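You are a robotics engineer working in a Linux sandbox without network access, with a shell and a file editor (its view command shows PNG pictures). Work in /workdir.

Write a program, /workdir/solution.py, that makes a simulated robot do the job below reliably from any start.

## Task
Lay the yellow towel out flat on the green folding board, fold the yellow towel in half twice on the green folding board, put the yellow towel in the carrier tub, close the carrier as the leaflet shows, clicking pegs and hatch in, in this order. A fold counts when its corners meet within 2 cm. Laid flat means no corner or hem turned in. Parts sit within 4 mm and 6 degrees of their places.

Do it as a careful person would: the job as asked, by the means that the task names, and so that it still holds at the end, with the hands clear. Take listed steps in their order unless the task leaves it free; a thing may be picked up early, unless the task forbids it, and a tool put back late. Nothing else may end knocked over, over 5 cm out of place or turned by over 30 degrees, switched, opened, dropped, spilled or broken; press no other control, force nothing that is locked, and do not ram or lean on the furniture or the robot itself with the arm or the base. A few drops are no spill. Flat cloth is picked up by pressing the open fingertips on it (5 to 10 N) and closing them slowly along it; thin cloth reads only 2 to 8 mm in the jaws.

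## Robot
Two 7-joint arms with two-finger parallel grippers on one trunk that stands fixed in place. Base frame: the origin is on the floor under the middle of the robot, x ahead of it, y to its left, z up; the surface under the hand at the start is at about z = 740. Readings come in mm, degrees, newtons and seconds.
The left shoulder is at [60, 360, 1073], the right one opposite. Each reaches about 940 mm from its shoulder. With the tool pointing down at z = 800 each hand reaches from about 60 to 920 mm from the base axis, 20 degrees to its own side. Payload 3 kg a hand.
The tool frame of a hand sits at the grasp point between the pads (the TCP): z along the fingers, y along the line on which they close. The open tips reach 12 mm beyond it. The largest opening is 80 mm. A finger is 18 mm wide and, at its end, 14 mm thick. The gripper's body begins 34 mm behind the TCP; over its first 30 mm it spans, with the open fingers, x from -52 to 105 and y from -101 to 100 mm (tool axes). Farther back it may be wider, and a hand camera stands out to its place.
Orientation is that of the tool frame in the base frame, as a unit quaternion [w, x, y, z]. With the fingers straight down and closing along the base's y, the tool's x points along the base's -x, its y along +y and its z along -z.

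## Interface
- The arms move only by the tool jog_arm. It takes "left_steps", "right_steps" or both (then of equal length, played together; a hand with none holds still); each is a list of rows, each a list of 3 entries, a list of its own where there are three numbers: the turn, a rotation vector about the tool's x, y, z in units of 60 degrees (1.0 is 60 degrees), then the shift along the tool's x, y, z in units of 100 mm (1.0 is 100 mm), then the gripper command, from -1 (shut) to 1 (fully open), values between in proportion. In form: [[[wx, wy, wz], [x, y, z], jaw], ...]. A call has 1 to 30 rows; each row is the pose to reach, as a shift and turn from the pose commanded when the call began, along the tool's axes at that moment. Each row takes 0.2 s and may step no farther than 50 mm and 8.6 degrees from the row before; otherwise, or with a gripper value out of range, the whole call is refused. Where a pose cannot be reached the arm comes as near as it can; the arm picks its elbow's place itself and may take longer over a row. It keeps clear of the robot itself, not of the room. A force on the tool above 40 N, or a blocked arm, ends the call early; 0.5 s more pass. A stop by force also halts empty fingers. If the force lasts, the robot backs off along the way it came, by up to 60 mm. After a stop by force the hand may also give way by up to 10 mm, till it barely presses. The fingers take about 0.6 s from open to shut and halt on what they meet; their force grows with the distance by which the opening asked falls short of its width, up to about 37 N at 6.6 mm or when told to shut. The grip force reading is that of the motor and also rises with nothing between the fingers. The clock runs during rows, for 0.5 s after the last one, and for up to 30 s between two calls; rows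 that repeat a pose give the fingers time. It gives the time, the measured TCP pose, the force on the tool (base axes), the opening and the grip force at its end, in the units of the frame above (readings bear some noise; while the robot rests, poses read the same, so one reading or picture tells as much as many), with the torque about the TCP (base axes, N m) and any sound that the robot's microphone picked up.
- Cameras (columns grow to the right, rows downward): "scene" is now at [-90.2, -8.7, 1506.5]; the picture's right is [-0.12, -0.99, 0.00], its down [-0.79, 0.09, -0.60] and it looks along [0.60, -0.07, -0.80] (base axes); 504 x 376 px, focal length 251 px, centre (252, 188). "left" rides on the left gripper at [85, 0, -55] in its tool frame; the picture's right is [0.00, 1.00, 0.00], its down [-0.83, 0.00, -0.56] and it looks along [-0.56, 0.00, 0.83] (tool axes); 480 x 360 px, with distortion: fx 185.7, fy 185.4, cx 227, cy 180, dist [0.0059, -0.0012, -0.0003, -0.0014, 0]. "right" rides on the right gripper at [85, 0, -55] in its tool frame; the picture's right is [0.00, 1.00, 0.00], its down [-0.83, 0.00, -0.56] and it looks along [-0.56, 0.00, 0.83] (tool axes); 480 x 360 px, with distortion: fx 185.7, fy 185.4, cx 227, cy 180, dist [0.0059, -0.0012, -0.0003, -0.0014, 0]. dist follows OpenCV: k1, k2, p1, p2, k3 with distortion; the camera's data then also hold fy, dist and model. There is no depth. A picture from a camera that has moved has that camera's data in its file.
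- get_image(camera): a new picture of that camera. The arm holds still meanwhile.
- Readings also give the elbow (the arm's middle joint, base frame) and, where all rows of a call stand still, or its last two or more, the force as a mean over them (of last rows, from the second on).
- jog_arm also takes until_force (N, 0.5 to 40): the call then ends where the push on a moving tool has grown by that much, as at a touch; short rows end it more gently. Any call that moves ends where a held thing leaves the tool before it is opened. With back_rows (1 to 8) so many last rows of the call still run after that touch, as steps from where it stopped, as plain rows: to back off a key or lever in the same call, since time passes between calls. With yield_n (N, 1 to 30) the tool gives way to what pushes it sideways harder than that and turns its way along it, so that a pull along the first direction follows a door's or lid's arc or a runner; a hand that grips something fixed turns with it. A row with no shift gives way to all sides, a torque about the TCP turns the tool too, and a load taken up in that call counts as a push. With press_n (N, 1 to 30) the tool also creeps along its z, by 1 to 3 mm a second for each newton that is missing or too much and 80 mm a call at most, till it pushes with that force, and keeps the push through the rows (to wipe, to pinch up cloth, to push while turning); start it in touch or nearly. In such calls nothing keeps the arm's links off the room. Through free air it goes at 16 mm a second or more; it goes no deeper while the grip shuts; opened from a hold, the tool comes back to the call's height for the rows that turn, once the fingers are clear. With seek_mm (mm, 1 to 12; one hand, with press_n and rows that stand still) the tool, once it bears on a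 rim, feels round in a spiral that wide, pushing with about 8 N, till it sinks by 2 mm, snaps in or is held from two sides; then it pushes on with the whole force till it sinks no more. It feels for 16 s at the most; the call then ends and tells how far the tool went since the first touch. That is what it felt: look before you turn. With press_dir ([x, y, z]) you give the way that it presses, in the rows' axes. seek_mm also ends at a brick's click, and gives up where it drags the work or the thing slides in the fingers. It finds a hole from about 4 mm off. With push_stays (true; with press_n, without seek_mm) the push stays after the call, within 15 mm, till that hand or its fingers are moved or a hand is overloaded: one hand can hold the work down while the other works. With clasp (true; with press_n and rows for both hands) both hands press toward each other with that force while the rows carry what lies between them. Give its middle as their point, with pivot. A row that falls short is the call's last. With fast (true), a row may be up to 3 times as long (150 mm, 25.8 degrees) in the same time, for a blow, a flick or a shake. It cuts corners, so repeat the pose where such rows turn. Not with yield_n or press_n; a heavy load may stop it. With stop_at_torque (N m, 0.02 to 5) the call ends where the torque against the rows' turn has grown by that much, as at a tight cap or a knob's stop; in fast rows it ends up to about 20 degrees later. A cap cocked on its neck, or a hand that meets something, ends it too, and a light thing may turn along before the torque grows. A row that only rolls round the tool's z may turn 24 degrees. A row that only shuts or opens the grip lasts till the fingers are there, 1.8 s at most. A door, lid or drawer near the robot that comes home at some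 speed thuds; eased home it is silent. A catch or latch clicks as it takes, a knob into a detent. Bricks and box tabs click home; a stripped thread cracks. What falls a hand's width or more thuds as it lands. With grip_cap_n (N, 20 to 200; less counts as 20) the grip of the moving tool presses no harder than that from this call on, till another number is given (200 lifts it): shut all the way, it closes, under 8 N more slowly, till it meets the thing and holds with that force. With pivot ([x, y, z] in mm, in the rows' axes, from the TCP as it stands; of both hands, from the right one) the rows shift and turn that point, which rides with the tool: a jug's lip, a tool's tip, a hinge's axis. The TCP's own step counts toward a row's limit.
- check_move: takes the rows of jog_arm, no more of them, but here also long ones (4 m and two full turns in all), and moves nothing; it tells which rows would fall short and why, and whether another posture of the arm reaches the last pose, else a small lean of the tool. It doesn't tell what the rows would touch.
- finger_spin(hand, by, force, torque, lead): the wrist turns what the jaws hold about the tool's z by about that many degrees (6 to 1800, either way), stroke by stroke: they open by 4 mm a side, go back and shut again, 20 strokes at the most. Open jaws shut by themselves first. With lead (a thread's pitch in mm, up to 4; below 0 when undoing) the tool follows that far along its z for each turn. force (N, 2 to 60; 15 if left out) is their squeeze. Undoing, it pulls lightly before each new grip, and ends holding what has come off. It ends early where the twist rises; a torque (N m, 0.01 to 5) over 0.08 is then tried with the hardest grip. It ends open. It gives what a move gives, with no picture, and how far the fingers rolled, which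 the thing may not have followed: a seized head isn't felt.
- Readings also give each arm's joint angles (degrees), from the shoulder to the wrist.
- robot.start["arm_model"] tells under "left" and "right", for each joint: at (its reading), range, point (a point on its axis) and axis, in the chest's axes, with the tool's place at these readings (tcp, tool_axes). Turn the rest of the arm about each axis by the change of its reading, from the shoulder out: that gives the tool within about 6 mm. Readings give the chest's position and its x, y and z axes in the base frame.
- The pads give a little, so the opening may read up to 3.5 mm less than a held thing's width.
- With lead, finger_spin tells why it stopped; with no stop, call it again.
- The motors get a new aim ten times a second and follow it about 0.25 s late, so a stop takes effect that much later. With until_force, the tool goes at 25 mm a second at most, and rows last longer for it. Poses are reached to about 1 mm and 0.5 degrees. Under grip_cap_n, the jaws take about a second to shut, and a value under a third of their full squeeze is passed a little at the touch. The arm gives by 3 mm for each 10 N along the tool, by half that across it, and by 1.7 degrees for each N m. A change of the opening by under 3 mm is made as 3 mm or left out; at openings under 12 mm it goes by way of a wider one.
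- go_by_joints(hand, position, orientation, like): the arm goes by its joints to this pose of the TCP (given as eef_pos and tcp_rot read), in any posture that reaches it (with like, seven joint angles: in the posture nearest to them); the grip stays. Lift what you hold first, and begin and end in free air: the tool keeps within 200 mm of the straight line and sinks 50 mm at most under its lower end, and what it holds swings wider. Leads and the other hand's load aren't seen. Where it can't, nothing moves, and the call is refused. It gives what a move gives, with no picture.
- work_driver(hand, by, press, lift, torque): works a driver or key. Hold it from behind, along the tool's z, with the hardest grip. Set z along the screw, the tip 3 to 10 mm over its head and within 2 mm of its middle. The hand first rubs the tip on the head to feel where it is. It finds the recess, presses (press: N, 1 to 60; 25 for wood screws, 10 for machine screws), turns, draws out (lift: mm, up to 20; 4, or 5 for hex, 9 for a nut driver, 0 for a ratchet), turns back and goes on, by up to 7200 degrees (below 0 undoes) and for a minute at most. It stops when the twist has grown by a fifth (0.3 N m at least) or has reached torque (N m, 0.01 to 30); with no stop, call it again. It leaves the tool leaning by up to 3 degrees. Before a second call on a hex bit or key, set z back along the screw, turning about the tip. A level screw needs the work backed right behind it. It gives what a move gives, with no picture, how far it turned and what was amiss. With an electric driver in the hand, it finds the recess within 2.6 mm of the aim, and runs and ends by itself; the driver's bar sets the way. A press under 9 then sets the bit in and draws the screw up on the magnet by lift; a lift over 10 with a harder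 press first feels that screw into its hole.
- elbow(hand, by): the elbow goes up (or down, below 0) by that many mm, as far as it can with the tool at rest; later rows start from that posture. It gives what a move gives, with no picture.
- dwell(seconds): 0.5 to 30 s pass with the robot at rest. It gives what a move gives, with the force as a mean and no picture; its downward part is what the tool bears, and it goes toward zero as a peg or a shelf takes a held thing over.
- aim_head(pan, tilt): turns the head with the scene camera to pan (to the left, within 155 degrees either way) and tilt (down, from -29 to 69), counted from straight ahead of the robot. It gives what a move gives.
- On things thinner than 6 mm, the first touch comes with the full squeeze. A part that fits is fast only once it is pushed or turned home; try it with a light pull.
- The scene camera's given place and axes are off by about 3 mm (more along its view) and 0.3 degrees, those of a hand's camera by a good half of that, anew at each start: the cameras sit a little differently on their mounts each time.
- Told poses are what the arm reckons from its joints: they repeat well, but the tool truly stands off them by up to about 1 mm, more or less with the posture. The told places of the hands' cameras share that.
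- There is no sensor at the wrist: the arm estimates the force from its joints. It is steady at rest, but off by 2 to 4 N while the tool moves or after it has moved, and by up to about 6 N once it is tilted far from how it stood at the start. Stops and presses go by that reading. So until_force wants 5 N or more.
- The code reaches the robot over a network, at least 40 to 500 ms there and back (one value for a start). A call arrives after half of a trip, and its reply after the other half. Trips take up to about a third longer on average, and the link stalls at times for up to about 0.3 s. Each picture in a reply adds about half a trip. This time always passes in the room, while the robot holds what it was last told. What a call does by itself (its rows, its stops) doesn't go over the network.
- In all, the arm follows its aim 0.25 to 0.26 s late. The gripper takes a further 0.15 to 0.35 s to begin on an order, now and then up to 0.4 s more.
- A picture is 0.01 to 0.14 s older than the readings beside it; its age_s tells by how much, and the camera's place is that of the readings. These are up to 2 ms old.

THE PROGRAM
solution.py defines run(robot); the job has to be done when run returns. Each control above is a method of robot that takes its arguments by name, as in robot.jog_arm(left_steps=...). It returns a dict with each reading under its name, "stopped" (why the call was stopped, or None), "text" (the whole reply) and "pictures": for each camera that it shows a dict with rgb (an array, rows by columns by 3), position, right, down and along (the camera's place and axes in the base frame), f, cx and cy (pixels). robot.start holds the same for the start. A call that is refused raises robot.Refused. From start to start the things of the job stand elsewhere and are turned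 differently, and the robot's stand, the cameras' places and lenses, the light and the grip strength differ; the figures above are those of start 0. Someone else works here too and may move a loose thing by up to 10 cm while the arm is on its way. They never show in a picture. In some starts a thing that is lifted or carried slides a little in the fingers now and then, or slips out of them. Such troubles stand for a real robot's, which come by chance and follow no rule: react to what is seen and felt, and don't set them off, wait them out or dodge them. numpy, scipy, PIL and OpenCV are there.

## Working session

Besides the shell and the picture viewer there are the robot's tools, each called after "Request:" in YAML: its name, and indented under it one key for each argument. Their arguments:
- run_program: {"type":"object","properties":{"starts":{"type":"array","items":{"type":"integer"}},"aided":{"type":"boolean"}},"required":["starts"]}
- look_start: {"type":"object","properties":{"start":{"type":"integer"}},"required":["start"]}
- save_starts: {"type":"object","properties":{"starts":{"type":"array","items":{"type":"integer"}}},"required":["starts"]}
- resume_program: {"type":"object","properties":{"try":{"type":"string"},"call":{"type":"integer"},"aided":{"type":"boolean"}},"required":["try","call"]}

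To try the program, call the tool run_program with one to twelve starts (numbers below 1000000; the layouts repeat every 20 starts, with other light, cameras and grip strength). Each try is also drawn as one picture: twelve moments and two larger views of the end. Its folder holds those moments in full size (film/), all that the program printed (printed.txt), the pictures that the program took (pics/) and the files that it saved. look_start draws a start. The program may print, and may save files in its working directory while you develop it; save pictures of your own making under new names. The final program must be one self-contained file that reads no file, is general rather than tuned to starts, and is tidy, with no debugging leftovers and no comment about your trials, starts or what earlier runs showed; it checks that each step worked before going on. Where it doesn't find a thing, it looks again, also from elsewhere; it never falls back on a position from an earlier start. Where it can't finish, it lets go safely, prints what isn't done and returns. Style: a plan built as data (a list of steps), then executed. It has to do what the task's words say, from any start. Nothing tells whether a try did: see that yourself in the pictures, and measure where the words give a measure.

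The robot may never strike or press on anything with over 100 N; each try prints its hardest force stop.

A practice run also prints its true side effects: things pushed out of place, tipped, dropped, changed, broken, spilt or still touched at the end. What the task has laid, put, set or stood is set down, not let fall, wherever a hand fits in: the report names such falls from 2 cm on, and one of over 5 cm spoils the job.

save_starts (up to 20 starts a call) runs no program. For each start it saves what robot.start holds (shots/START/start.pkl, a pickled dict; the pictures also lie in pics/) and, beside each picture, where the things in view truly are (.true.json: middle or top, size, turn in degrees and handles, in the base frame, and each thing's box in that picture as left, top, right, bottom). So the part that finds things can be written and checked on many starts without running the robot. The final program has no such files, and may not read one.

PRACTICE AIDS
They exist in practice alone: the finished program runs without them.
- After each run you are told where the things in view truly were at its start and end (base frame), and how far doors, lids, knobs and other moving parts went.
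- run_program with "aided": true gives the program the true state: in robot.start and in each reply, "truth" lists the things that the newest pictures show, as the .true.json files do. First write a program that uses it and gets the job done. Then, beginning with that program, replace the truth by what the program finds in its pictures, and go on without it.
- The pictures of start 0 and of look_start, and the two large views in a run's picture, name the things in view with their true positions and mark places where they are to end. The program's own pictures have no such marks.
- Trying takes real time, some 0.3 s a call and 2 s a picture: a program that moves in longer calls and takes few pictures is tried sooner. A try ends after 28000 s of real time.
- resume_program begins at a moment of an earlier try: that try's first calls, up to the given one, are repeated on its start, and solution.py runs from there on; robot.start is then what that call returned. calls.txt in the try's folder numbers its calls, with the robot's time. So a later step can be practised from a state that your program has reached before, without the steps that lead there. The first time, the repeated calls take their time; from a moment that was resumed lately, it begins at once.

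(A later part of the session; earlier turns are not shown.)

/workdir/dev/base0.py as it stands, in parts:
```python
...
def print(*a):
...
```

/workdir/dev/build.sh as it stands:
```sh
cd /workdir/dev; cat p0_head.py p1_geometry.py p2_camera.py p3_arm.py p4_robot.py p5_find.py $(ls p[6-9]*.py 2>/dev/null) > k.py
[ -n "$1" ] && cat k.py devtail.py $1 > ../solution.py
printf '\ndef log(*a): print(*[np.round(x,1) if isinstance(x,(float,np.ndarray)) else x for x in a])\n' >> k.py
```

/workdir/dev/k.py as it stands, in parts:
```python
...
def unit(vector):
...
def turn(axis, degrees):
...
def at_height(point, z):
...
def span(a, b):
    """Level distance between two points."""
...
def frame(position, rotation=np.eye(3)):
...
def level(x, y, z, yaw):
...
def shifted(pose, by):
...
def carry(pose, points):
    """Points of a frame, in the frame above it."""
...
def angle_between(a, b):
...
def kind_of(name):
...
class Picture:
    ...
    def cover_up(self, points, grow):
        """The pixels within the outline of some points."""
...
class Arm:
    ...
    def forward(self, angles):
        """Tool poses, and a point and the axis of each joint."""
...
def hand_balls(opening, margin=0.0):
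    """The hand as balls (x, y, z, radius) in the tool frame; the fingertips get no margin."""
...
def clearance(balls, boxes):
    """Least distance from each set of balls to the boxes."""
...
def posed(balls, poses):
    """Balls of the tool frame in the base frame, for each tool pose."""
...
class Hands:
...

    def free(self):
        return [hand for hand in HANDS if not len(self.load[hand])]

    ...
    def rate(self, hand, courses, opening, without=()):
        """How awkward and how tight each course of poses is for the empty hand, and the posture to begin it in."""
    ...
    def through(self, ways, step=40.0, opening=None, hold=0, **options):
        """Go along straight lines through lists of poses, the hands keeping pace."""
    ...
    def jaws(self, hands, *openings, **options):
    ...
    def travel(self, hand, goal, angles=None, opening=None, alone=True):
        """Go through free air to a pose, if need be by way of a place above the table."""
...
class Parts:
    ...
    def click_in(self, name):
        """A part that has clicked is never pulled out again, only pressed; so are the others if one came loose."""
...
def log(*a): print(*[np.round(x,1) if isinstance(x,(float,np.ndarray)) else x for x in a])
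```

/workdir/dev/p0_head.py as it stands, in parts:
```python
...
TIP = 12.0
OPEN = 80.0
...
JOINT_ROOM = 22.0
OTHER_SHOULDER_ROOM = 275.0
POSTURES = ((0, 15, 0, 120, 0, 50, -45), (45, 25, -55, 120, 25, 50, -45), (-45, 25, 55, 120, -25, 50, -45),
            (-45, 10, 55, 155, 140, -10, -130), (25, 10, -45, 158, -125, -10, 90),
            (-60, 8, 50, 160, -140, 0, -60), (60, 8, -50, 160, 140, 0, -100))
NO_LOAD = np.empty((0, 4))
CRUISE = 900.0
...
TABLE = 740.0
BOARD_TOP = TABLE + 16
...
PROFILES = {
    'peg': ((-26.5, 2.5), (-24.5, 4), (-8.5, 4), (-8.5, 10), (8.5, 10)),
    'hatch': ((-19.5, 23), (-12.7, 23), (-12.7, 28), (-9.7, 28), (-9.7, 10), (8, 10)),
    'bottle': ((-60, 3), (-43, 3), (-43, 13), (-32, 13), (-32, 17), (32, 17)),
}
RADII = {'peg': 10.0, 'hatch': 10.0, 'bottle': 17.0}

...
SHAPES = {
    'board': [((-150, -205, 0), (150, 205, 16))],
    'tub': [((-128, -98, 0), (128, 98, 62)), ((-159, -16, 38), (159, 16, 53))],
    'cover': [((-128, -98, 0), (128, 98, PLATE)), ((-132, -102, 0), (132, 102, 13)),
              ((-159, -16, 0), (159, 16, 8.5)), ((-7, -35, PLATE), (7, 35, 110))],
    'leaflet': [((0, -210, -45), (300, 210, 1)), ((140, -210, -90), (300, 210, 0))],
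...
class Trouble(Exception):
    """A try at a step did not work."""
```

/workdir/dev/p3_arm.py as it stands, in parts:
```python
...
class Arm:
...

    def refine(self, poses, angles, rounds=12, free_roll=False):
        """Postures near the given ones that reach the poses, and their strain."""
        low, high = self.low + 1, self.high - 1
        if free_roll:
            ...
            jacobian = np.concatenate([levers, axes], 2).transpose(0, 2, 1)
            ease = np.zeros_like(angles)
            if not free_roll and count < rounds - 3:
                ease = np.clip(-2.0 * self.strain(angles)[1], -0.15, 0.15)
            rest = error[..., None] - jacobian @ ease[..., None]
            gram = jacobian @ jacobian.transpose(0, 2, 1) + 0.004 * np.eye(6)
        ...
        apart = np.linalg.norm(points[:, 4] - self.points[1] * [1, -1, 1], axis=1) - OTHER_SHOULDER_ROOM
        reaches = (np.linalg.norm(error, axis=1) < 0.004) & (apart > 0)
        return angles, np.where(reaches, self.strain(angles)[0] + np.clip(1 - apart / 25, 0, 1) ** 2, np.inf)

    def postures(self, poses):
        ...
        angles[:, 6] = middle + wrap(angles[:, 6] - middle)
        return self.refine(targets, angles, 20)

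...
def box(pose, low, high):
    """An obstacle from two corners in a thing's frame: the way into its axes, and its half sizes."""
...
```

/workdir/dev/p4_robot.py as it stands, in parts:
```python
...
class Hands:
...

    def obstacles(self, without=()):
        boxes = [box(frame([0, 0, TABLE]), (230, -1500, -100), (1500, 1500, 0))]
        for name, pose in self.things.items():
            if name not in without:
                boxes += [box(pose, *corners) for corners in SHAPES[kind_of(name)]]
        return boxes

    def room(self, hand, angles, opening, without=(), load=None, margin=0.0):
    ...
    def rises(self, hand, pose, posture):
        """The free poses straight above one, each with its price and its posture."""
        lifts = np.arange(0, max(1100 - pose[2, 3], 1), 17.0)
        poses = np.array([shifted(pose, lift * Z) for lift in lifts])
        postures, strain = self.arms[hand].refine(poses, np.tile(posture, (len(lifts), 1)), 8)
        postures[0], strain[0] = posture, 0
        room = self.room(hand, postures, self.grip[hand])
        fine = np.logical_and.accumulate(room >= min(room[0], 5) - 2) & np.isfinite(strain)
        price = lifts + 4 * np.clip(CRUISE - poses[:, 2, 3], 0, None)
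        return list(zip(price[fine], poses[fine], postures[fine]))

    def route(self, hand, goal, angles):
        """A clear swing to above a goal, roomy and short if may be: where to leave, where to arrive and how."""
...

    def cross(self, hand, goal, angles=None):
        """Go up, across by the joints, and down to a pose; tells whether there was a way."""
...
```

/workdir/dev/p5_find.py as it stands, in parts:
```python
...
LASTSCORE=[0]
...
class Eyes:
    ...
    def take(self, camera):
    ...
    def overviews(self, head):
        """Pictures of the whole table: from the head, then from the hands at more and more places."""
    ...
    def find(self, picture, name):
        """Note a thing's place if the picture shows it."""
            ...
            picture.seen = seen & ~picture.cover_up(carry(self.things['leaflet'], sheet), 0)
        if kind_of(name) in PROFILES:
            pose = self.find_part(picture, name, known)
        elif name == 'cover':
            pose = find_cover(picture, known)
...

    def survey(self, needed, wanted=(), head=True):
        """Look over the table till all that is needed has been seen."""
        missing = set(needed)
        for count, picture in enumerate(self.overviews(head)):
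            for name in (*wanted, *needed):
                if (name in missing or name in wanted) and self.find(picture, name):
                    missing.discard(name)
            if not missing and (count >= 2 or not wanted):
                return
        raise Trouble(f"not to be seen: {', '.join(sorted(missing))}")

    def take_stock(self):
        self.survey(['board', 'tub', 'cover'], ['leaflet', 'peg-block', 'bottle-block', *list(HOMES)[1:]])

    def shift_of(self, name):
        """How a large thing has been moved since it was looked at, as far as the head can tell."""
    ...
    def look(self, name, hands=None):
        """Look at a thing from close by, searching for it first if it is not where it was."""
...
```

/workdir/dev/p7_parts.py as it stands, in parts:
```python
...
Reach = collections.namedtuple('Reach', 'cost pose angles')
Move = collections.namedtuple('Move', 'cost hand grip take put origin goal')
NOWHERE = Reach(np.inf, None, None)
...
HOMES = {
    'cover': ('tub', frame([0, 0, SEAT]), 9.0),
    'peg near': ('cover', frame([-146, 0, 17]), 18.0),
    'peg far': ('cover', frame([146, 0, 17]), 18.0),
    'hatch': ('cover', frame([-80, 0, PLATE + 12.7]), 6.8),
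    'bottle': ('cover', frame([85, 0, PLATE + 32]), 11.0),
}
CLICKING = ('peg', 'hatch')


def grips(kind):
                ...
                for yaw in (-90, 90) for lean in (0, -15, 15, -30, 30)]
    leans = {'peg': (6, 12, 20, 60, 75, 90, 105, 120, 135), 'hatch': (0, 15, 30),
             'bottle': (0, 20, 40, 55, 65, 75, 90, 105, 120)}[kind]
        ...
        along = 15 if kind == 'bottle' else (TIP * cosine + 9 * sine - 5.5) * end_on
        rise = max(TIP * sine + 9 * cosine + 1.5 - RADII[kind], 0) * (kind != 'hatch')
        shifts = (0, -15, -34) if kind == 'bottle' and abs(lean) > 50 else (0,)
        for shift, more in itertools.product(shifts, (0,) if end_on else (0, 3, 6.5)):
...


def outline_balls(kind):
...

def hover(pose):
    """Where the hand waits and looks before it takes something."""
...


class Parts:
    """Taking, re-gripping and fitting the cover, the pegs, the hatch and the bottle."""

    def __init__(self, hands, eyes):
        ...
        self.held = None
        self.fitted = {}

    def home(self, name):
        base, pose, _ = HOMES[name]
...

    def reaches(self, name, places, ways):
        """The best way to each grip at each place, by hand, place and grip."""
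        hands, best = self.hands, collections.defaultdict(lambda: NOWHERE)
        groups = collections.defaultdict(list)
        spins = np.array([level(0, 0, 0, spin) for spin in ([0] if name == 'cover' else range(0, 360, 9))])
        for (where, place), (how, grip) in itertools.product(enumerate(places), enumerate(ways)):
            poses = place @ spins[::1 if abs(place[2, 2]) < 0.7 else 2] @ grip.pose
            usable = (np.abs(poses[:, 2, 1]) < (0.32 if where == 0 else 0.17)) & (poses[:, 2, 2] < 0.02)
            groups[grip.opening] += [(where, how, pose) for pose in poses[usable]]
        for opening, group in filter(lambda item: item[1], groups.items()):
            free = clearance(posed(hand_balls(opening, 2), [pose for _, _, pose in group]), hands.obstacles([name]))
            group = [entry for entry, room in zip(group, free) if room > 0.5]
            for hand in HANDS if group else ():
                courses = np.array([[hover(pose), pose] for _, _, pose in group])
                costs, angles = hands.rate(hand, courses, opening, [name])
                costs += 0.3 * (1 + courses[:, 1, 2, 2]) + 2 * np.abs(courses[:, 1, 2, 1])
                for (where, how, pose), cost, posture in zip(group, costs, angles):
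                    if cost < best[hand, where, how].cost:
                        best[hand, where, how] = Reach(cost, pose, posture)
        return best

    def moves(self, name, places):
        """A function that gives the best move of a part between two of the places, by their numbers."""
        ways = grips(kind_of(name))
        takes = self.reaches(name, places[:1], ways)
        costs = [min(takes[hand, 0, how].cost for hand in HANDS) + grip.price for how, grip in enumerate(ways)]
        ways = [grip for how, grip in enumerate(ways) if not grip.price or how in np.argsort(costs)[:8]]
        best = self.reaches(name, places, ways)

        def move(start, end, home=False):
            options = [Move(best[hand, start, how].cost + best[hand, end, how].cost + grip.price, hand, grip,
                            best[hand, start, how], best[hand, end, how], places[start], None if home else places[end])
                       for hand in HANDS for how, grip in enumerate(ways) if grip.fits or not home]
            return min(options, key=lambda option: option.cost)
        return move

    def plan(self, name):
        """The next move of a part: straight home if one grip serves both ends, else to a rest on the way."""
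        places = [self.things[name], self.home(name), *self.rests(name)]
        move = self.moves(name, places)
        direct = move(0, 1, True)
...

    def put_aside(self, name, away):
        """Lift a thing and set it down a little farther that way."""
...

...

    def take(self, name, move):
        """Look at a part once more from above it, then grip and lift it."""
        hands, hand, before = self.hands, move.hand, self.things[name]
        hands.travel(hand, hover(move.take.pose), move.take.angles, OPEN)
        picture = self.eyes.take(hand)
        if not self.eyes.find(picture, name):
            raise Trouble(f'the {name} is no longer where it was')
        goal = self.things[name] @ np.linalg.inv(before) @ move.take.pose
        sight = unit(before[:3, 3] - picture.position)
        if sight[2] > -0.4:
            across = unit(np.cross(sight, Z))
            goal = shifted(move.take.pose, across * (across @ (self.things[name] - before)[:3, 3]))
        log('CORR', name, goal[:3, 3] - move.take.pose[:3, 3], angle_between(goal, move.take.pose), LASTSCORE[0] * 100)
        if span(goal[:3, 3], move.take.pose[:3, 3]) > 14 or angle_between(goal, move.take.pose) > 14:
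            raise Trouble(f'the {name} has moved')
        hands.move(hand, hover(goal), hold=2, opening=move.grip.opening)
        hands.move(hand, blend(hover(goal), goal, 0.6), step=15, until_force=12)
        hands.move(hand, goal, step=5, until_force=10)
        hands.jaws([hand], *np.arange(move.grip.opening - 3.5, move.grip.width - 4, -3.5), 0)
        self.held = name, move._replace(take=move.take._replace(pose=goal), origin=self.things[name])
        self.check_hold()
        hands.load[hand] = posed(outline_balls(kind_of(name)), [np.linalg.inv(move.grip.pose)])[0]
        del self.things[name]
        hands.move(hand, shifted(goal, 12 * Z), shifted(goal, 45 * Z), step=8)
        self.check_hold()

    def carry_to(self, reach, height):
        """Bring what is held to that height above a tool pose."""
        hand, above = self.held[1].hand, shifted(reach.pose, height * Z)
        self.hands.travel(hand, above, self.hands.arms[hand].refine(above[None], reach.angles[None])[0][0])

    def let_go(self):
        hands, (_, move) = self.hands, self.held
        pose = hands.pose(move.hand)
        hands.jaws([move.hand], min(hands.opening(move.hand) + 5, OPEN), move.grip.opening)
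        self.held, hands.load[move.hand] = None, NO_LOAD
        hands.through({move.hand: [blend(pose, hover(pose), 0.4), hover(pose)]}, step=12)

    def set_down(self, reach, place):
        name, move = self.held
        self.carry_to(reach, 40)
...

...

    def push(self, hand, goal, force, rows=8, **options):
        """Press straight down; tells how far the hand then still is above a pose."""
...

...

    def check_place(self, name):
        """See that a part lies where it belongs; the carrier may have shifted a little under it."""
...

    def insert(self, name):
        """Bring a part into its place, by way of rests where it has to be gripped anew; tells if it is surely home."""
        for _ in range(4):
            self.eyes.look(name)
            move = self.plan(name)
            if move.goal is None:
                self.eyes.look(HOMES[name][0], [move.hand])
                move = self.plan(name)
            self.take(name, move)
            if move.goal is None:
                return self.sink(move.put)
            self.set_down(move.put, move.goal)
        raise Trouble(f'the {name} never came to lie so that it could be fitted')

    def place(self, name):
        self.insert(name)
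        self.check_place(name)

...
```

```bash
cd /workdir/dev && cp -r /workdir/dev /workdir/dev_bak4 && python3 - <<'E'
import re
def sub(f,a,b,n=1):
    s=open(f).read(); assert s.count(a)>=1,(f,a); assert n!=1 or s.count(a)==1,(f,a,s.count(a)); open(f,'w').write(s.replace(a,b))
# ---- arm
sub('p3_arm.py','''    def refine(self, poses, angles, rounds=12, free_roll=False):
        """Postures near the given ones that reach the poses, and their strain."""
''','''    def refine(self, poses, angles, rounds=12, easing=0, free_roll=False):
        """Postures that reach the poses, and their strain: the nearest ones, unless some rounds go to easing them."""
''')
sub('p3_arm.py','''            ease = np.zeros_like(angles)
            if not free_roll and count < rounds - 3:
                ease = np.clip(-2.0 * self.strain(angles)[1], -0.15, 0.15)
''','''            ease = np.clip(-2.0 * self.strain(angles)[1], -0.15, 0.15) * (count < easing)
''')
sub('p3_arm.py','''        reaches = (np.linalg.norm(error, axis=1) < 0.004) & (apart > 0)
        return angles, np.where(reaches, self.strain(angles)[0] + np.clip(1 - apart / 25, 0, 1) ** 2, np.inf)
''','''        nimble = np.linalg.svd(jacobian * np.repeat([0.2, 1], 3)[:, None], compute_uv=False)[:, -1]
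        cost = self.strain(angles)[0] + np.clip(1 - apart / 25, 0, 1) ** 2 + (NEAR_SINGULAR / (nimble + 1e-9)) ** 2
        return angles, np.where((np.linalg.norm(error, axis=1) < 0.004) & (apart > 0), cost, np.inf)
''')
sub('p3_arm.py','return self.refine(targets, angles, 20)','return self.refine(targets, angles, 20, easing=17)')
sub('p0_head.py','OTHER_SHOULDER_ROOM = 275.0\n','OTHER_SHOULDER_ROOM = 275.0\nNEAR_SINGULAR = 0.028\n')
# ---- hands
sub('p4_robot.py','''    def obstacles(self, without=()):
        boxes = [box(frame([0, 0, TABLE]), (230, -1500, -100), (1500, 1500, 0))]
        for name, pose in self.things.items():
            if name not in without:
                boxes += [box(pose, *corners) for corners in SHAPES[kind_of(name)]]
        return boxes
''','''    def obstacles(self, without=(), widen=0.0):
        """The table, then the things; those may be widened to the sides."""
        boxes = [box(frame([0, 0, TABLE]), (230, -1500, -100), (1500, 1500, 0))]
        for name, pose in self.things.items():
            if name not in without:
                more = widen * (np.abs(pose[2, :3]) < 0.7)
                boxes += [box(pose, low - more, high + more) for low, high in SHAPES[kind_of(name)]]
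        return boxes
''')
sub('p4_robot.py','''        """The free poses straight above one, each with its price and its posture."""
        lifts = np.arange(0, max(1100 - pose[2, 3], 1), 17.0)
        poses = np.array([shifted(pose, lift * Z) for lift in lifts])
        postures, strain = self.arms[hand].refine(poses, np.tile(posture, (len(lifts), 1)), 8)
        postures[0], strain[0] = posture, 0
        room = self.room(hand, postures, self.grip[hand])
        fine = np.logical_and.accumulate(room >= min(room[0], 5) - 2) & np.isfinite(strain)
        price = lifts + 4 * np.clip(CRUISE - poses[:, 2, 3], 0, None)
        return list(zip(price[fine], poses[fine], postures[fine]))
''','''        """The free poses above one, each with its price and its posture; a cramped wrist may tilt as it rises."""
        arm, found = self.arms[hand], []
        lifts = np.arange(0, max(1100 - pose[2, 3], 1), 17.0)
        hinge = np.cross(Z, pose[:3, 3] - arm.points[0])
        for tilt in (0, 0.2, -0.2):
            poses = np.array([frame(pose[:3, 3] + lift * Z, turn(hinge, tilt * lift) @ pose[:3, :3]) for lift in lifts])
            postures, strain = arm.refine(poses, np.tile(posture, (len(lifts), 1)))
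            postures[0], strain[0] = posture, 0
            room = self.room(hand, postures, self.grip[hand])
            fine = np.logical_and.accumulate((room >= min(room[0], 5) - 2) & (strain < 8))
            price = lifts + 4 * np.clip(CRUISE - poses[:, 2, 3], 0, None) + 300 * abs(tilt)
            found += list(zip(price[fine], poses[fine], postures[fine]))[bool(tilt):]
            if fine[:9].all():
                break
        return found
''')
E
grep -n "refine(" p*.py
```

```text
p3_arm.py:38:    def refine(self, poses, angles, rounds=12, easing=0, free_roll=False):
p3_arm.py:66:        angles, _ = self.refine(targets, seeds, 8, free_roll=True)
p3_arm.py:69:        return self.refine(targets, angles, 20, easing=17)
p4_robot.py:54:            angles, strain = self.arms[hand].refine(poses, angles)
p4_robot.py:138:            postures, strain = arm.refine(poses, np.tile(posture, (len(lifts), 1)))
p7_parts.py:185:        self.hands.travel(hand, above, self.hands.arms[hand].refine(above[None], reach.angles[None])[0][0])
```

```bash
cd /workdir/dev && cat > ed.py <<'E'
def sub(f,a,b,n=1):
    s=open(f).read(); assert s.count(a)>=1,(f,a); assert n!=1 or s.count(a)==1,(f,a,s.count(a)); open(f,'w').write(s.replace(a,b))
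def between(f,a,b,new):
    """replace from the start of a up to (not including) b"""
    s=open(f).read(); assert s.count(a)==1,(f,a,s.count(a)); i=s.index(a); j=len(s) if b is None else s.index(b,i+1); open(f,'w').write(s[:i]+new+s[j:])
E
python3 - <<'E'
from ed import *
between('p4_robot.py','        hinge = np.cross(Z, pose','    def route(','''        hinge = np.cross(pose[:3, 3] - arm.points[0], Z)
        for tilt in (0, 0.2):
            poses = np.array([frame(pose[:3, 3] + lift * Z, turn(hinge, tilt * lift) @ pose[:3, :3]) for lift in lifts])
            postures, strain = arm.refine(poses, np.tile(posture, (len(lifts), 1)))
            postures[0], strain[0] = posture, 0
            room = self.room(hand, postures, self.grip[hand])
            fine = np.logical_and.accumulate(room >= min(room[0], 5) - 2) & np.isfinite(strain)
            worst = np.maximum.accumulate(np.minimum(strain, 20))
            price = lifts + 4 * np.clip(CRUISE - poses[:, 2, 3], 0, None) + 20 * worst + 300 * tilt
            found += list(zip(price[fine], poses[fine], postures[fine]))[bool(tilt):]
            if worst[:9].max() < 4:
                break
        return found

''')
# ---- eyes
between('p5_find.py','    def survey(','    def take_stock(','''    def survey(self, needed, wanted=(), head=True):
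        """Look over the table till all has been seen; it is trouble only if something needed stays missing."""
        missing = {*needed, *wanted}
        for count, picture in enumerate(self.overviews(head)):
            for name in (*needed, *wanted) if wanted else needed:
                if (name in missing or name in wanted and count < 3) and self.find(picture, name):
                    missing.discard(name)
            if not missing and (count >= 2 or not wanted):
                return
        if missing & set(needed):
            raise Trouble(f"not to be seen: {', '.join(sorted(missing))}")

''')
E
sed -n '/def survey/,$p' p5_find.py
```

```text
    def survey(self, needed, wanted=(), head=True):
        """Look over the table till all has been seen; it is trouble only if something needed stays missing."""
        missing = {*needed, *wanted}
        for count, picture in enumerate(self.overviews(head)):
            for name in (*needed, *wanted) if wanted else needed:
                if (name in missing or name in wanted and count < 3) and self.find(picture, name):
                    missing.discard(name)
            if not missing and (count >= 2 or not wanted):
                return
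        if missing & set(needed):
            raise Trouble(f"not to be seen: {', '.join(sorted(missing))}")

    def take_stock(self):
        self.survey(['board', 'tub', 'cover'], ['leaflet', 'peg-block', 'bottle-block', *list(HOMES)[1:]])

    def shift_of(self, name):
        """How a large thing has been moved since it was looked at, as far as the head can tell."""
        before = self.things[name]
        if not self.find(self.take('scene'), name) or span(self.things[name][:3, 3], before[:3, 3]) < 20:
            self.things[name] = before
        return self.things[name] @ np.linalg.inv(before)

    def look(self, name, hands=None):
        """Look at a thing from close by, searching for it first if it is not where it was."""
        distance, height = {'board': (330, 16), 'tub': (230, 62), 'cover': (230, PLATE)}.get(name, (180, 0))
        for attempt in range(4):
            if name in self.things:
                before = self.things[name][:3, 3]
                hand, pose, angles = self.hands.viewpoint(before + height * Z, distance, hands or self.hands.free(),
                                                          slant=0 if height else 17, without=[name])
                self.hands.travel(hand, pose, angles, opening=OPEN)
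                if self.find(self.take(hand), name):
                    if span(self.things[name][:3, 3], before) < 45:
                        return self.things[name]
                    continue
            self.survey([name], head=attempt == 0)
        raise Trouble(f'the {name} cannot be made out')
```

```bash
cd /workdir/dev && python3 - <<'E'
from ed import *
between('p5_find.py','    def survey(','    def shift_of(','''    def survey(self, names, head=True, least=1):
        """Look over the table, in at least so many pictures, till all these things have been seen."""
        missing = set(names)
        for count, picture in enumerate(self.overviews(head), 1):
            for name in names:
                again = count <= least and name not in ('board', 'tub', 'cover')
                if (again or name in missing) and self.find(picture, name):
                    missing.discard(name)
            if not missing and count >= least:
                break
        return missing

    def take_stock(self):
        """The small parts that are not seen now are searched for again when their turn comes."""
        missing = self.survey(['leaflet', 'board', 'tub', *HOMES, *BLOCKS.values()], least=3) & {'board', 'tub', 'cover'}
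        if missing:
            raise Trouble(f"not to be seen: {', '.join(sorted(missing))}")

''')
sub('p5_find.py','''            self.survey([name], head=attempt == 0)
''','''            if self.survey([name], head=attempt == 0):
                break
''')
sub('p5_find.py','''        if kind_of(name) in PROFILES:
            pose = self.find_part''','''        if kind_of(name) in PROFILES:
            self.find(picture, BLOCKS[kind_of(name)])
            pose = self.find_part''')
sub('p5_find.py',"*BLOCKS.values()]","'peg-block', 'bottle-block']")
sub('p0_head.py',"RADII = {","BLOCKS = {'peg': 'peg-block', 'hatch': 'bottle-block', 'bottle': 'bottle-block'}\nRADII = {")
# ---- parts
f='p7_parts.py'
sub(f,"'peg': (6, 12, 20,","'peg': (3, 6, 12, 20,")
sub(f,"        rise = max(TIP * sine + 9 * cosine + 1.5 - RADII[kind], 0) * (kind != 'hatch')\n",
      "        rise = max(TIP * sine + 9 * cosine + 1.5 - RADII[kind], 5 * (kind == 'peg' and end_on)) * (kind != 'hatch')\n")
between(f,'def hover(','class Parts','''def hover(pose, share=1.0):
    """Where the hand waits and looks before it takes something, or a share of the way there."""
    return shifted(pose, share * (65 * Z if pose[2, 2] < -0.85 else 28 * Z - 42 * pose[:3, 2]))


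''')
sub(f,"        self.fitted = {}\n","        self.fitted = {}\n        self.missed = collections.defaultdict(list)\n")
between(f,'    def reaches(','    def put_aside(','''    def reaches(self, name, places, ways):
        """The best way to each grip at each place, by hand, place and grip. The part lies at the first place."""
        hands, best = self.hands, collections.defaultdict(lambda: NOWHERE)
        groups = collections.defaultdict(list)
        spins = np.array([level(0, 0, 0, spin) for spin in ([0] if name == 'cover' else range(0, 360, 9))])
        for (where, place), (how, grip) in itertools.product(enumerate(places), enumerate(ways)):
            poses = place @ spins[::1 if abs(place[2, 2]) < 0.7 else 2] @ grip.pose
            usable = (np.abs(poses[:, 2, 1]) < (0.32 if where == 0 else 0.17)) & (poses[:, 2, 2] < 0.02)
            groups[grip.opening] += [(where, how, pose) for pose in poses[usable]]
        for opening, group in filter(lambda item: item[1], groups.items()):
            wheres, hows, poses = (np.array(column) for column in zip(*group))
            balls = posed(hand_balls(opening, 2), poses)
            free = clearance(balls, hands.obstacles([name])) > 0.5
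            if not free.any():
                continue
            wheres, hows, poses, balls = wheres[free], hows[free], poses[free], balls[free]
            risk = 1.0 * (clearance(balls, hands.obstacles([name], 3.5)) < 0.5)
            for missed in self.missed[name]:
                risk += 2 * (np.abs((poses[:, :3, 1:3] * missed[:3, 1:3]).sum(1)).min(1) > 0.93)
            prices = 0.3 * (1 + poses[:, 2, 2]) + 2 * np.abs(poses[:, 2, 1]) + risk * (wheres == 0)
            shares = [0.7 if np.allclose(place, self.home(name)) else 1.0 for place in places]
            courses = [[hover(pose, shares[where]), pose] for where, pose in zip(wheres, poses)]
            for hand in HANDS:
                costs, angles = hands.rate(hand, courses, opening, [name])
                for where, how, pose, cost, posture in zip(wheres, hows, poses, costs + prices, angles):
                    if cost < best[hand, where, how].cost:
                        best[hand, where, how] = Reach(cost, pose, posture)
        return best

    def moves(self, name, places):
        """A function that gives the best move of a part between two of the places, by their numbers."""
        ways = grips(kind_of(name))
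        takes = self.reaches(name, places[:1], ways)
        costs = [min(takes[hand, 0, how].cost for hand in HANDS) + grip.price for how, grip in enumerate(ways)]
        ways = [grip for how, grip in enumerate(ways) if not grip.price or how in np.argsort(costs)[:8]]
        best = self.reaches(name, places, ways)

        def move(start, end, home=False):
            options = [Move(best[hand, start, how].cost + best[hand, end, how].cost + grip.price, hand, grip,
                            best[hand, start, how], best[hand, end, how], places[start], None if home else places[end])
                       for hand in HANDS for how, grip in enumerate(ways) if grip.fits or not home]
            return min(options, key=lambda option: option.cost)
        return move

    def plan(self, name):
        """The next move of a part: straight home if one grip serves both ends, else to a rest on the way."""
        places = [self.things[name], self.home(name), *self.rests(name)]
        move, rests = self.moves(name, places), range(2, len(places))
        onward = {rest: move(rest, 1, True).cost + REGRIP for rest in rests}
        onward = {rest: min(onward[rest], *(move(rest, other).cost + REGRIP + onward[other] for other in rests))
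                  for rest in rests}
        direct = move(0, 1, True)
        hides_home = name == 'cover' and places[0][2, 3] > BOARD_TOP + 10
        chains = [] if hides_home else [(direct.cost, direct)]
        chains += [(move(0, rest).cost + onward[rest], move(0, rest)) for rest in rests]
        cost, first = min(chains, key=lambda chain: chain[0], default=(np.inf, direct))
        log('PLAN', name, 'direct', direct.cost, 'best', cost, first.hand, first.goal[:3, 3] if first.goal is not None else 'home', *([] if not np.isfinite(cost) else ['take z', (first.take.pose[:3, 2] * 10).round().astype(int), first.take.cost, 'put z', (first.put.pose[:3, 2] * 10).round().astype(int), first.put.cost, 'w', first.grip.width, first.grip.opening]))
        if not np.isfinite(cost):
            raise Trouble(f'there is no way to take the {name} to its place')
        return first

''')
sub(f,"CLICKING = ('peg', 'hatch')\n","CLICKING = ('peg', 'hatch')\nREGRIP = 1.5\n")
between(f,'    def take(self, name, move)','    def set_down(','''    def take(self, name, move):
        """Look at a part once more from above it, then grip and lift it."""
        hands, hand, before = self.hands, move.hand, self.things[name]
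        hands.travel(hand, hover(move.take.pose), move.take.angles, OPEN)
        picture = self.eyes.take(hand)
        if not self.eyes.find(picture, name):
            raise Trouble(f'the {name} is no longer where it was')
        now, sight = self.things[name], unit(before[:3, 3] - picture.position)
        goal, shift = now @ np.linalg.inv(before) @ move.take.pose, (now - before)[:3, 3]
        if sight[2] > -0.4:
            across = unit(np.cross(sight, Z))
            goal = shifted(move.take.pose, across * (across @ shift))
        elif name != 'cover' and now[2, 2] * before[2, 2] > 0.7:
            goal = shifted(move.take.pose, shift)
        log('CORR', name, goal[:3, 3] - move.take.pose[:3, 3], angle_between(goal, move.take.pose), LASTSCORE[0] * 100)
        if np.linalg.norm((goal - move.take.pose)[:3, 3]) > 14 or angle_between(goal, move.take.pose) > 14:
            raise Trouble(f'the {name} has moved')
        self.missed[name].append(goal)
        hands.move(hand, hover(goal), hold=2, opening=move.grip.opening)
        hands.move(hand, hover(goal, 0.4), step=15, until_force=12)
        hands.move(hand, goal, step=5, until_force=10)
        hands.jaws([hand], *np.arange(move.grip.opening - 3.5, move.grip.width - 4, -3.5), 0)
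        self.held = name, move._replace(take=move.take._replace(pose=goal), origin=now)
        self.check_hold()
        hands.load[hand] = posed(outline_balls(kind_of(name)), [np.linalg.inv(move.grip.pose)])[0]
        del self.things[name]
        hands.move(hand, shifted(goal, 12 * Z), shifted(goal, 45 * Z), step=8)
        self.check_hold()
        self.missed[name].clear()

    def carry_to(self, reach, height):
        """Bring what is held to that height above a tool pose."""
        hand, above = self.held[1].hand, shifted(reach.pose, height * Z)
        self.hands.travel(hand, above, self.hands.arms[hand].refine(above[None], reach.angles[None])[0][0])

    def let_go(self):
        hands, (_, move) = self.hands, self.held
        pose = hands.pose(move.hand)
        hands.jaws([move.hand], min(hands.opening(move.hand) + 5, OPEN), move.grip.opening)
        self.held, hands.load[move.hand] = None, NO_LOAD
        hands.through({move.hand: [hover(pose, 0.35), hover(pose, 0.7)]}, step=12)

''')
between(f,'    def push(','    def check_place(','''    def push(self, hand, force, rows, **options):
        """Press straight down; tells if the arm could do so."""
        down = (-Z @ self.hands.pose(hand)[:3, :3]).tolist()
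        stopped = self.hands.jaws([hand], *[0] * rows, press_n=force, press_dir=down, **options)
        log('PUSH', force, options, self.hands.pose(hand)[:3, 3])
        return not stopped and 'out of reach' not in self.hands.reading['text']

    def push_till_snap(self, hand, *forces):
        for force in forces:
            if 'snap' in self.hands.heard or not self.push(hand, force, 8):
                break

    def line_up(self, reach, height):
        """Bring a held part above its hole, and look past it at the cover; gives the reach that leads in."""
        hands, (name, move) = self.hands, self.held
        for _ in range(3):
            self.carry_to(reach, height)
            self.check_hold()
            before, picture = self.things['cover'], self.eyes.take(move.hand)
            picture.seen &= ~picture.cover_up(carry(picture.hand, hands.load[move.hand][:, :3]), 6)
            if not self.eyes.find(picture, 'cover') or self.things['cover'][2, 3] != before[2, 3]:
                self.things['cover'] = before
                log('LINE', name, 'unseen', LASTSCORE[0] * 100)
            aimed, reach = reach, reach._replace(pose=self.things['cover'] @ np.linalg.inv(before) @ reach.pose)
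            log('LINE', name, (reach.pose - aimed.pose)[:3, 3], angle_between(reach.pose, aimed.pose), LASTSCORE[0] * 100)
            if span(reach.pose[:3, 3], aimed.pose[:3, 3]) < 7:
                return reach
        raise Trouble(f'the hole for the {name} cannot be made out')

    def sink(self, reach):
        """Lower what is held into its place, feeling for the way if it lands on the rim; tells if it has clicked."""
        hands, (name, move) = self.hands, self.held
        depth = HOMES[name][2]
        if name == 'cover':
            self.carry_to(reach, depth + 22)
        else:
            reach = self.line_up(reach, depth + 22 + 17 * (name == 'bottle'))
        self.check_hold()
        hands.heard = ''
        hands.through({move.hand: [shifted(reach.pose, rise * Z) for rise in (depth + 14, -7)]}, step=2, until_force=7)
        lack = (hands.pose(move.hand) - reach.pose)[2, 3]
        log('LACK', (hands.pose(move.hand) - reach.pose)[:3, 3], hands.force(move.hand), np.array(hands.reading[move.hand + '_wrist_torque']) * 100)
        entered = depth - (4.5 if name == 'cover' else 3.5)
        if entered < lack < depth + 25:
            self.push(move.hand, 12, 2, seek_mm=7)
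            lack = (hands.pose(move.hand) - reach.pose)[2, 3]
            log('LACK', (hands.pose(move.hand) - reach.pose)[:3, 3])
        if not -5.5 < lack < entered and 'snap' not in hands.heard:
            raise Trouble(f'the {name} does not go in')
        if kind_of(name) in CLICKING:
            self.push_till_snap(move.hand, 11, 17, 24)
            lack = (hands.pose(move.hand) - reach.pose)[2, 3]
            log('LACK', (hands.pose(move.hand) - reach.pose)[:3, 3])
            found = frame(at_height(hands.pose(move.hand)[:3, 3], reach.pose[2, 3]), reach.pose[:3, :3])
            self.things['cover'] = shifted(self.things['cover'], (found - reach.pose)[:3, 3])
            self.fitted[name] = move.hand, reach._replace(pose=np.linalg.inv(self.things['cover']) @ found)
        self.things[name] = self.home(name)
        self.let_go()
        return 'snap' in hands.heard and lack < 4

    def press_home(self, name):
        """Push on a part's top with the shut fingertips; tells how far it then stands proud."""
        hands, (hand, reach) = self.hands, self.fitted[name]
        pose = self.things['cover'] @ reach.pose
        if span(hands.pose(hand)[:3, 3], pose[:3, 3]) > 30:
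            hands.travel(hand, hover(pose, 0.7), reach.angles)
        top = self.home(name)[2, 3] + PROFILES[kind_of(name)][-1][0]
        pose = frame(at_height(pose[:3, 3], top + np.abs(pose[2, :3]) @ [9, 0, TIP]), pose[:3, :3])
        hands.move(hand, shifted(pose, 28 * Z), opening=0, hold=4)
        hands.heard = ''
        hands.through({hand: [shifted(pose, -2 * Z)]}, step=3, until_force=7)
        self.push_till_snap(hand, 14, 22, 30)
        lack = (hands.pose(hand) - pose)[2, 3]
        log('PROUD', name, lack)
        hands.through({hand: [shifted(pose, 30 * Z)]}, step=12)
        return lack

''')
between(f,'    def insert(','    def place(','''    def insert(self, name):
        """Bring a part into its place, by way of rests where it has to be gripped anew; tells if it has clicked."""
        if name != 'cover':
            self.eyes.look('cover')
        for _ in range(5):
            self.eyes.look(name)
            move = self.plan(name)
            if move.goal is None and name == 'cover':
                self.eyes.look('tub', [move.hand])
                move = self.plan(name)
            self.take(name, move)
            if move.goal is None:
                return self.sink(move.put)
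            self.set_down(move.put, move.goal)
        raise Trouble(f'the {name} never came to lie so that it could be fitted')

''')
E
sed -n '/def click_in/,$p' p7_parts.py; sh build.sh; (python3 t10.py > /tmp/t10.txt 2>&1; cat /tmp/t10.txt)
```

```text
    def click_in(self, name):
        """A part that has clicked is never pulled out again, only pressed; so are the others if one came loose."""
        if name in self.fitted or not self.insert(name):
            lack = self.press_home(name)
            if lack > (3.5 if 'snap' in self.hands.heard else 1.2):
                if 'snap' not in self.hands.heard:
                    del self.fitted[name]
                raise Trouble(f'the {name} does not click in')
        if 'pop' in self.hands.heard:
            for other in self.fitted:
                if kind_of(other) in CLICKING and self.press_home(other) > 3.5:
                    raise Trouble(f'the {other} has come loose')
0 L R:0.5/0.4 | L>0.3/0.8 L:1.9/4.7 | L>1.1/0.0e L:0.8/0.0 | R:0.0/0.1 | R>0.1/0.1 L:0.1/0.2 | 14s
1 L R:0.0/0.1 | L>0.2/0.0 R:0.9/0.1 | R>0.7/0.0 L:1.2/0.1 | R:0.0/0.1 | R>0.1/0.0 L:0.1/0.3 | 12s
2 - L:0.1/0.0 | L>0.4/0.0e L:0.8/1.1 | L>0.7/0.0 L:0.8/0.1 | R>0.1/0.0 L:0.0/0.0 | L>0.2/0.0 L:0.1/0.3 | 17s
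3 L R:0.1/0.1 | L>0.2/0.0 R:1.0/0.1 | L>0.1/0.0e L:0.8/0.1 | R:0.0/0.0 | R:0.0/0.1 | 13s
4 L R:0.2/0.1 | L>0.2/0.0e R:0.9/0.1 | L>0.1/0.0 L:0.8/0.1 | R:0.0/0.1 | R>0.1/0.0 L:0.1/0.3 | 15s
5 L R>0.0/0.0 L:0.0/0.0 | L>0.3/0.0e L:0.8/1.1 | L>2.8/0.0 L:0.8/0.1 | R>0.1/0.0 L:0.0/0.0 | L>0.3/0.0n L:0.1/0.3 | 17s
6 L R:0.0/0.1 | L>0.7/0.0 R:0.9/0.1 | R>0.1/0.1 L:0.8/0.1 | R:0.0/0.0 | R>0.3/0.0 L:0.1/0.3 | 13s
7 L R>0.0/0.0 L:0.0/0.0 | L>0.3/0.1e L:1.2/1.6 | L>0.3/0.0 L:0.8/0.1 | L:0.1/0.3 | L:0.3/1.0 | 12s
8 L L:0.1/0.2 | L>0.0/0.0 L:1.2/3.6 | L>0.0/0.0 L:0.8/0.0 | R:0.1/0.3 | L:0.0/0.0 | 11s
9 L R:0.1/0.1 | L>0.0/0.0 R:1.9/1.5 | L>0.1/0.0 L:0.8/0.0 | R:0.0/0.0 | L:0.5/0.3 | 12s
10 L R:0.1/0.1 | L>0.1/0.0 R:1.0/0.4 | L>0.1/0.0 L:0.8/0.0 | R:0.0/0.0 | R>0.0/0.0 L:0.1/0.2 | 15s
11 L R:0.1/0.1 | L>0.1/0.0e R:1.5/1.2 | L>0.0/0.0e L:0.8/0.0 | R:0.0/0.1 | R>0.1/0.0 L:0.1/0.2 | 16s
12 L L:0.2/0.1 | L>0.1/0.0e L:0.8/1.3 | L>0.9/0.0e L:0.8/0.1 | R:0.1/0.2 | L>0.2/0.0 L:0.1/0.3 | 14s
13 L L:0.9/0.3 | L>0.0/0.0e L:1.9/4.7 | L>0.1/0.0 L:0.8/0.0 | R:0.0/0.1 | R:0.2/0.4 | 13s
14 L L:0.1/0.0 | L>0.4/0.0 L:1.2/1.6 | L>0.1/0.0 L:0.8/0.1 | R:0.1/0.8 | L:1.2/0.3 | 12s
15 L R:0.2/0.1 | L>0.1/0.0e R:1.0/0.4 | L>0.5/0.0n L:0.8/0.0 | R:0.0/0.0 | R>1.0/0.0nr8 L:0.1/0.2 | 15s
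16 L R:0.0/0.0 | L>0.5/0.0e R:1.0/0.1 | L>0.5/0.0e L:0.8/0.1 | R:0.0/0.0 | R>0.0/0.0n L:0.1/0.2 | 16s
17 L L:0.1/0.5 | L>0.0/0.0 L:1.9/4.7 | L>0.0/0.0 L:0.8/0.0 | R:0.0/0.1 | R:0.1/0.4 | 10s
18 L L:0.1/0.1 | L>0.3/0.0en L:1.7/4.2 | L>0.8/0.0e L:0.8/0.0 | R:0.0/0.1 | L:0.5/0.3 | 14s
19 L R:0.0/0.1 | L>0.2/0.0e R:0.9/0.1 | R>0.1/0.1 L:1.2/0.1 | R:0.0/0.1 | R:0.1/0.6 | 11s
```

```bash
cd /workdir/dev && python3 - <<'E'
from ed import *
f='p7_parts.py'
sub(f,"        hands.heard = ''\n        hands.through({move.hand","        hands.forget('snap')\n        hands.through({move.hand")
sub(f,"        hands.heard = ''\n        hands.through({hand","        hands.forget('snap')\n        hands.through({hand")
between(f,'    def click_in(',None,'''    def click_in(self, name):
        """A part that has clicked is never pulled out again, only pressed; so are the others if one came loose."""
        hands = self.hands
        if name in self.fitted or not self.insert(name):
            clicked, lack = 'snap' in hands.heard, self.press_home(name)
            clicked |= 'snap' in hands.heard
            if lack > (3.5 if clicked else 1.2):
                if not clicked:
                    del self.fitted[name]
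                raise Trouble(f'the {name} does not click in')
        if 'pop' in hands.heard:
            hands.forget('pop')
            for other in self.fitted:
                if self.press_home(other) > 3.5:
                    raise Trouble(f'the {other} has come loose')
''')
sub('p4_robot.py','''    def free(self):''','''    def forget(self, sound):
        self.heard = self.heard.replace(sound, '')

    def free(self):''')
E
sh build.sh; cat > t61.py <<'E'
from t35 import *
import k, sys; k.log=lambda *a:None
def sig(A,q):
    T,p,a=A.forward(q); J=np.concatenate([np.cross(a,T[:,None,:3,3]-p)/1000,a],2)
    return np.linalg.svd(J,compute_uv=False)[:,-1]
for n in map(int,sys.argv[1:]):
    H,E,P=world(n); H.things['cover']=P.home('cover'); name='peg near'
    for leg in range(3):
        m=P.plan(name)
        if m.goal is None: break
        H.things[name]=m.goal
    A=H.arms[m.hand]; q=m.put.angles[None]; print(n,m.hand,P.home(name)[:2,3].round(),'cost %.1f'%m.put.cost,'z',m.put.pose[:3,2].round(2),'x',m.put.pose[:3,0].round(2),'grip',m.grip.pose[:3,3].round(1))
    for lift in (45,20,0):
        q,c=A.refine(shifted(m.put.pose,lift*Z)[None],q); print('    ',lift,q[0].round().astype(int).tolist(),'%.1f'%c[0],'%.3f'%sig(A,q)[0],'apart %.0f'%np.linalg.norm(A.forward(q)[1][0,4]-A.points[1]*[1,-1,1]),'room %.1f'%H.room(m.hand,q,40,[name],NO_LOAD)[0])
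    print('    rises',[(round(p),int(T[2,3])) for p,T,_ in H.rises(m.hand,shifted(m.put.pose,40*Z),m.put.angles)][::2])
E
python3 t61.py 0 13 17 18 8 9 7 14 12 2 5 11
```

```text
0 left [302. 328.] cost 4.7 z [ 0.1 -0.  -1. ] x [ 1.  -0.   0.1] grip [5. 0. 7.]
     45 [-84, -14, 81, 159, -144, -24, -36] 2.9 0.044 apart 797 room 13.4
     20 [-105, -12, 101, 160, -140, -19, -41] 2.8 0.039 apart 802 room 10.1
     0 [-122, -13, 116, 161, -131, -15, -53] 2.9 0.037 apart 809 room 2.8
    rises [(172, 856), (139, 890), (189, 890)]
13 left [302. 328.] cost 4.7 z [ 0.1 -0.  -1. ] x [ 1.  -0.   0.1] grip [5. 0. 7.]
     45 [-84, -14, 81, 159, -144, -24, -36] 2.9 0.044 apart 797 room 13.4
     20 [-105, -12, 101, 159, -140, -19, -41] 2.8 0.039 apart 802 room 10.1
     0 [-122, -13, 116, 161, -131, -16, -53] 2.9 0.037 apart 809 room 2.8
    rises [(172, 856), (139, 890), (189, 890)]
17 left [302. 328.] cost 4.7 z [ 0.1 -0.  -1. ] x [ 1.  -0.   0.1] grip [5. 0. 7.]
     45 [-84, -14, 81, 159, -144, -24, -36] 2.9 0.044 apart 798 room 13.4
     20 [-105, -12, 101, 159, -141, -19, -41] 2.8 0.039 apart 802 room 10.1
     0 [-122, -13, 116, 161, -131, -16, -53] 2.9 0.037 apart 809 room 2.8
    rises [(172, 856), (139, 890), (189, 890)]
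18 left [352. 378.] cost 4.2 z [ 0.1 -0.  -1. ] x [ 1.  -0.   0.1] grip [5.  0.  7.4]
     45 [47, 7, -57, 150, -162, -22, -26] 3.4 0.045 apart 849 room 12.9
     20 [36, 11, -49, 151, -149, -18, -41] 1.6 0.051 apart 863 room 12.3
     0 [25, 13, -40, 152, -140, -15, -53] 1.3 0.047 apart 870 room 5.5
    rises [(170, 857)]
8 left [302. 428.] cost 3.6 z [ 0.2 -0.  -1. ] x [ 1.  -0.   0.2] grip [5.  0.  8.1]
     45 [-58, -7, 24, 164, -142, -15, -70] 2.6 0.050 apart 899 room 11.9
     20 [-47, -2, 9, 165, -127, -9, -91] inf 0.006 apart 908 room -5.2
     0 [-79, 6, 47, 162, -151, -4, -61] 3.3 0.030 apart 898 room 5.5
    rises [(168, 858), (119, 892), (138, 926)]
9 right [302. 278.] cost 1.5 z [ 0.1 -0.  -1. ] x [ 1.  -0.   0.1] grip [5.  0.  7.4]
     45 [36, 46, 42, 95, -45, 54, -83] 0.7 0.157 apart 282 room 12.9
     20 [37, 49, 40, 95, -46, 52, -83] 0.5 0.158 apart 285 room 12.3
     0 [38, 51, 39, 95, -48, 50, -82] 0.4 0.158 apart 288 room 5.5
    rises [(170, 857), (83, 891), (82, 925), (116, 959), (150, 993), (184, 1027), (218, 1061), (252, 1095)]
7 left [402. 428.] cost 1.6 z [ 0.2 -0.  -1. ] x [ 1.  -0.   0.2] grip [5.  0.  8.1]
     45 [-69, 14, 65, 145, 145, -20, 27] 1.4 0.056 apart 834 room 11.9
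     20 [-55, 15, 53, 147, 136, -16, 37] 1.0 0.052 apart 819 room 11.9
     0 [-42, 15, 41, 148, 129, -12, 46] 1.1 0.040 apart 807 room 5.5
    rises [(168, 858), (115, 892), (165, 926), (214, 875), (208, 909)]
14 left [402. 428.] cost 1.6 z [ 0.2 -0.  -1. ] x [ 1.  -0.   0.2] grip [5.  0.  8.1]
     45 [-69, 14, 66, 145, 145, -20, 27] 1.4 0.056 apart 834 room 11.9
     20 [-55, 15, 53, 147, 136, -16, 37] 1.0 0.052 apart 819 room 11.9
     0 [-42, 15, 41, 148, 129, -12, 46] 1.1 0.040 apart 807 room 5.5
    rises [(168, 858), (116, 892), (165, 926), (215, 875), (208, 909)]
12 left [452. 378.] cost 1.3 z [ 0.3 -0.  -0.9] x [ 0.9 -0.   0.3] grip [5.  0.  8.9]
     45 [-30, 9, 36, 144, 142, -11, 42] 1.3 0.032 apart 777 room 10.7
     20 [-2, 11, 10, 145, 137, -6, 49] 1.2 0.033 apart 768 room 10.7
     0 [9, 14, -2, 144, 142, -3, 44] 0.8 0.055 apart 775 room 5.6
    rises [(165, 858), (105, 892), (263, 875), (511, 909), (545, 943), (579, 977), (613, 1011), (647, 1045), (681, 1079)]
2 left [452. 428.] cost 1.1 z [ 0.3 -0.  -0.9] x [ 0.9 -0.   0.3] grip [5.  0.  8.9]
     45 [-53, 12, 51, 142, 141, -13, 32] 1.1 0.043 apart 836 room 10.7
     20 [-31, 13, 30, 144, 136, -7, 40] 1.2 0.034 apart 824 room 10.7
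     0 [-16, 15, 14, 143, 138, -4, 38] 0.8 0.047 apart 828 room 5.6
    rises [(165, 858), (94, 892), (129, 926), (193, 960), (208, 875), (182, 909), (216, 943), (250, 977), (284, 1011), (318, 1045), (352, 1079)]
5 left [452. 428.] cost 1.1 z [ 0.3 -0.  -0.9] x [ 0.9 -0.   0.3] grip [5.  0.  8.9]
     45 [-54, 12, 51, 142, 141, -13, 32] 1.1 0.043 apart 836 room 10.7
     20 [-32, 12, 30, 144, 135, -7, 40] 1.2 0.034 apart 824 room 10.7
     0 [-16, 14, 14, 143, 138, -4, 38] 0.8 0.047 apart 828 room 5.6
    rises [(165, 858), (94, 892), (130, 926), (194, 960), (208, 875), (183, 909), (217, 943), (251, 977), (285, 1011), (319, 1045), (353, 1079)]
11 right [352. 328.] cost 1.2 z [ 0.2 -0.  -1. ] x [ 1.  -0.   0.2] grip [5.  0.  8.1]
     45 [43, 54, 37, 78, -49, 59, -86] 1.0 0.126 apart 277 room 11.9
     20 [44, 57, 36, 77, -50, 58, -86] 0.9 0.126 apart 279 room 11.9
     0 [44, 58, 35, 77, -51, 56, -85] 0.6 0.125 apart 283 room 5.5
    rises [(168, 858), (87, 892), (90, 926), (124, 960), (158, 994), (192, 1028), (226, 1062), (260, 1096)]
```

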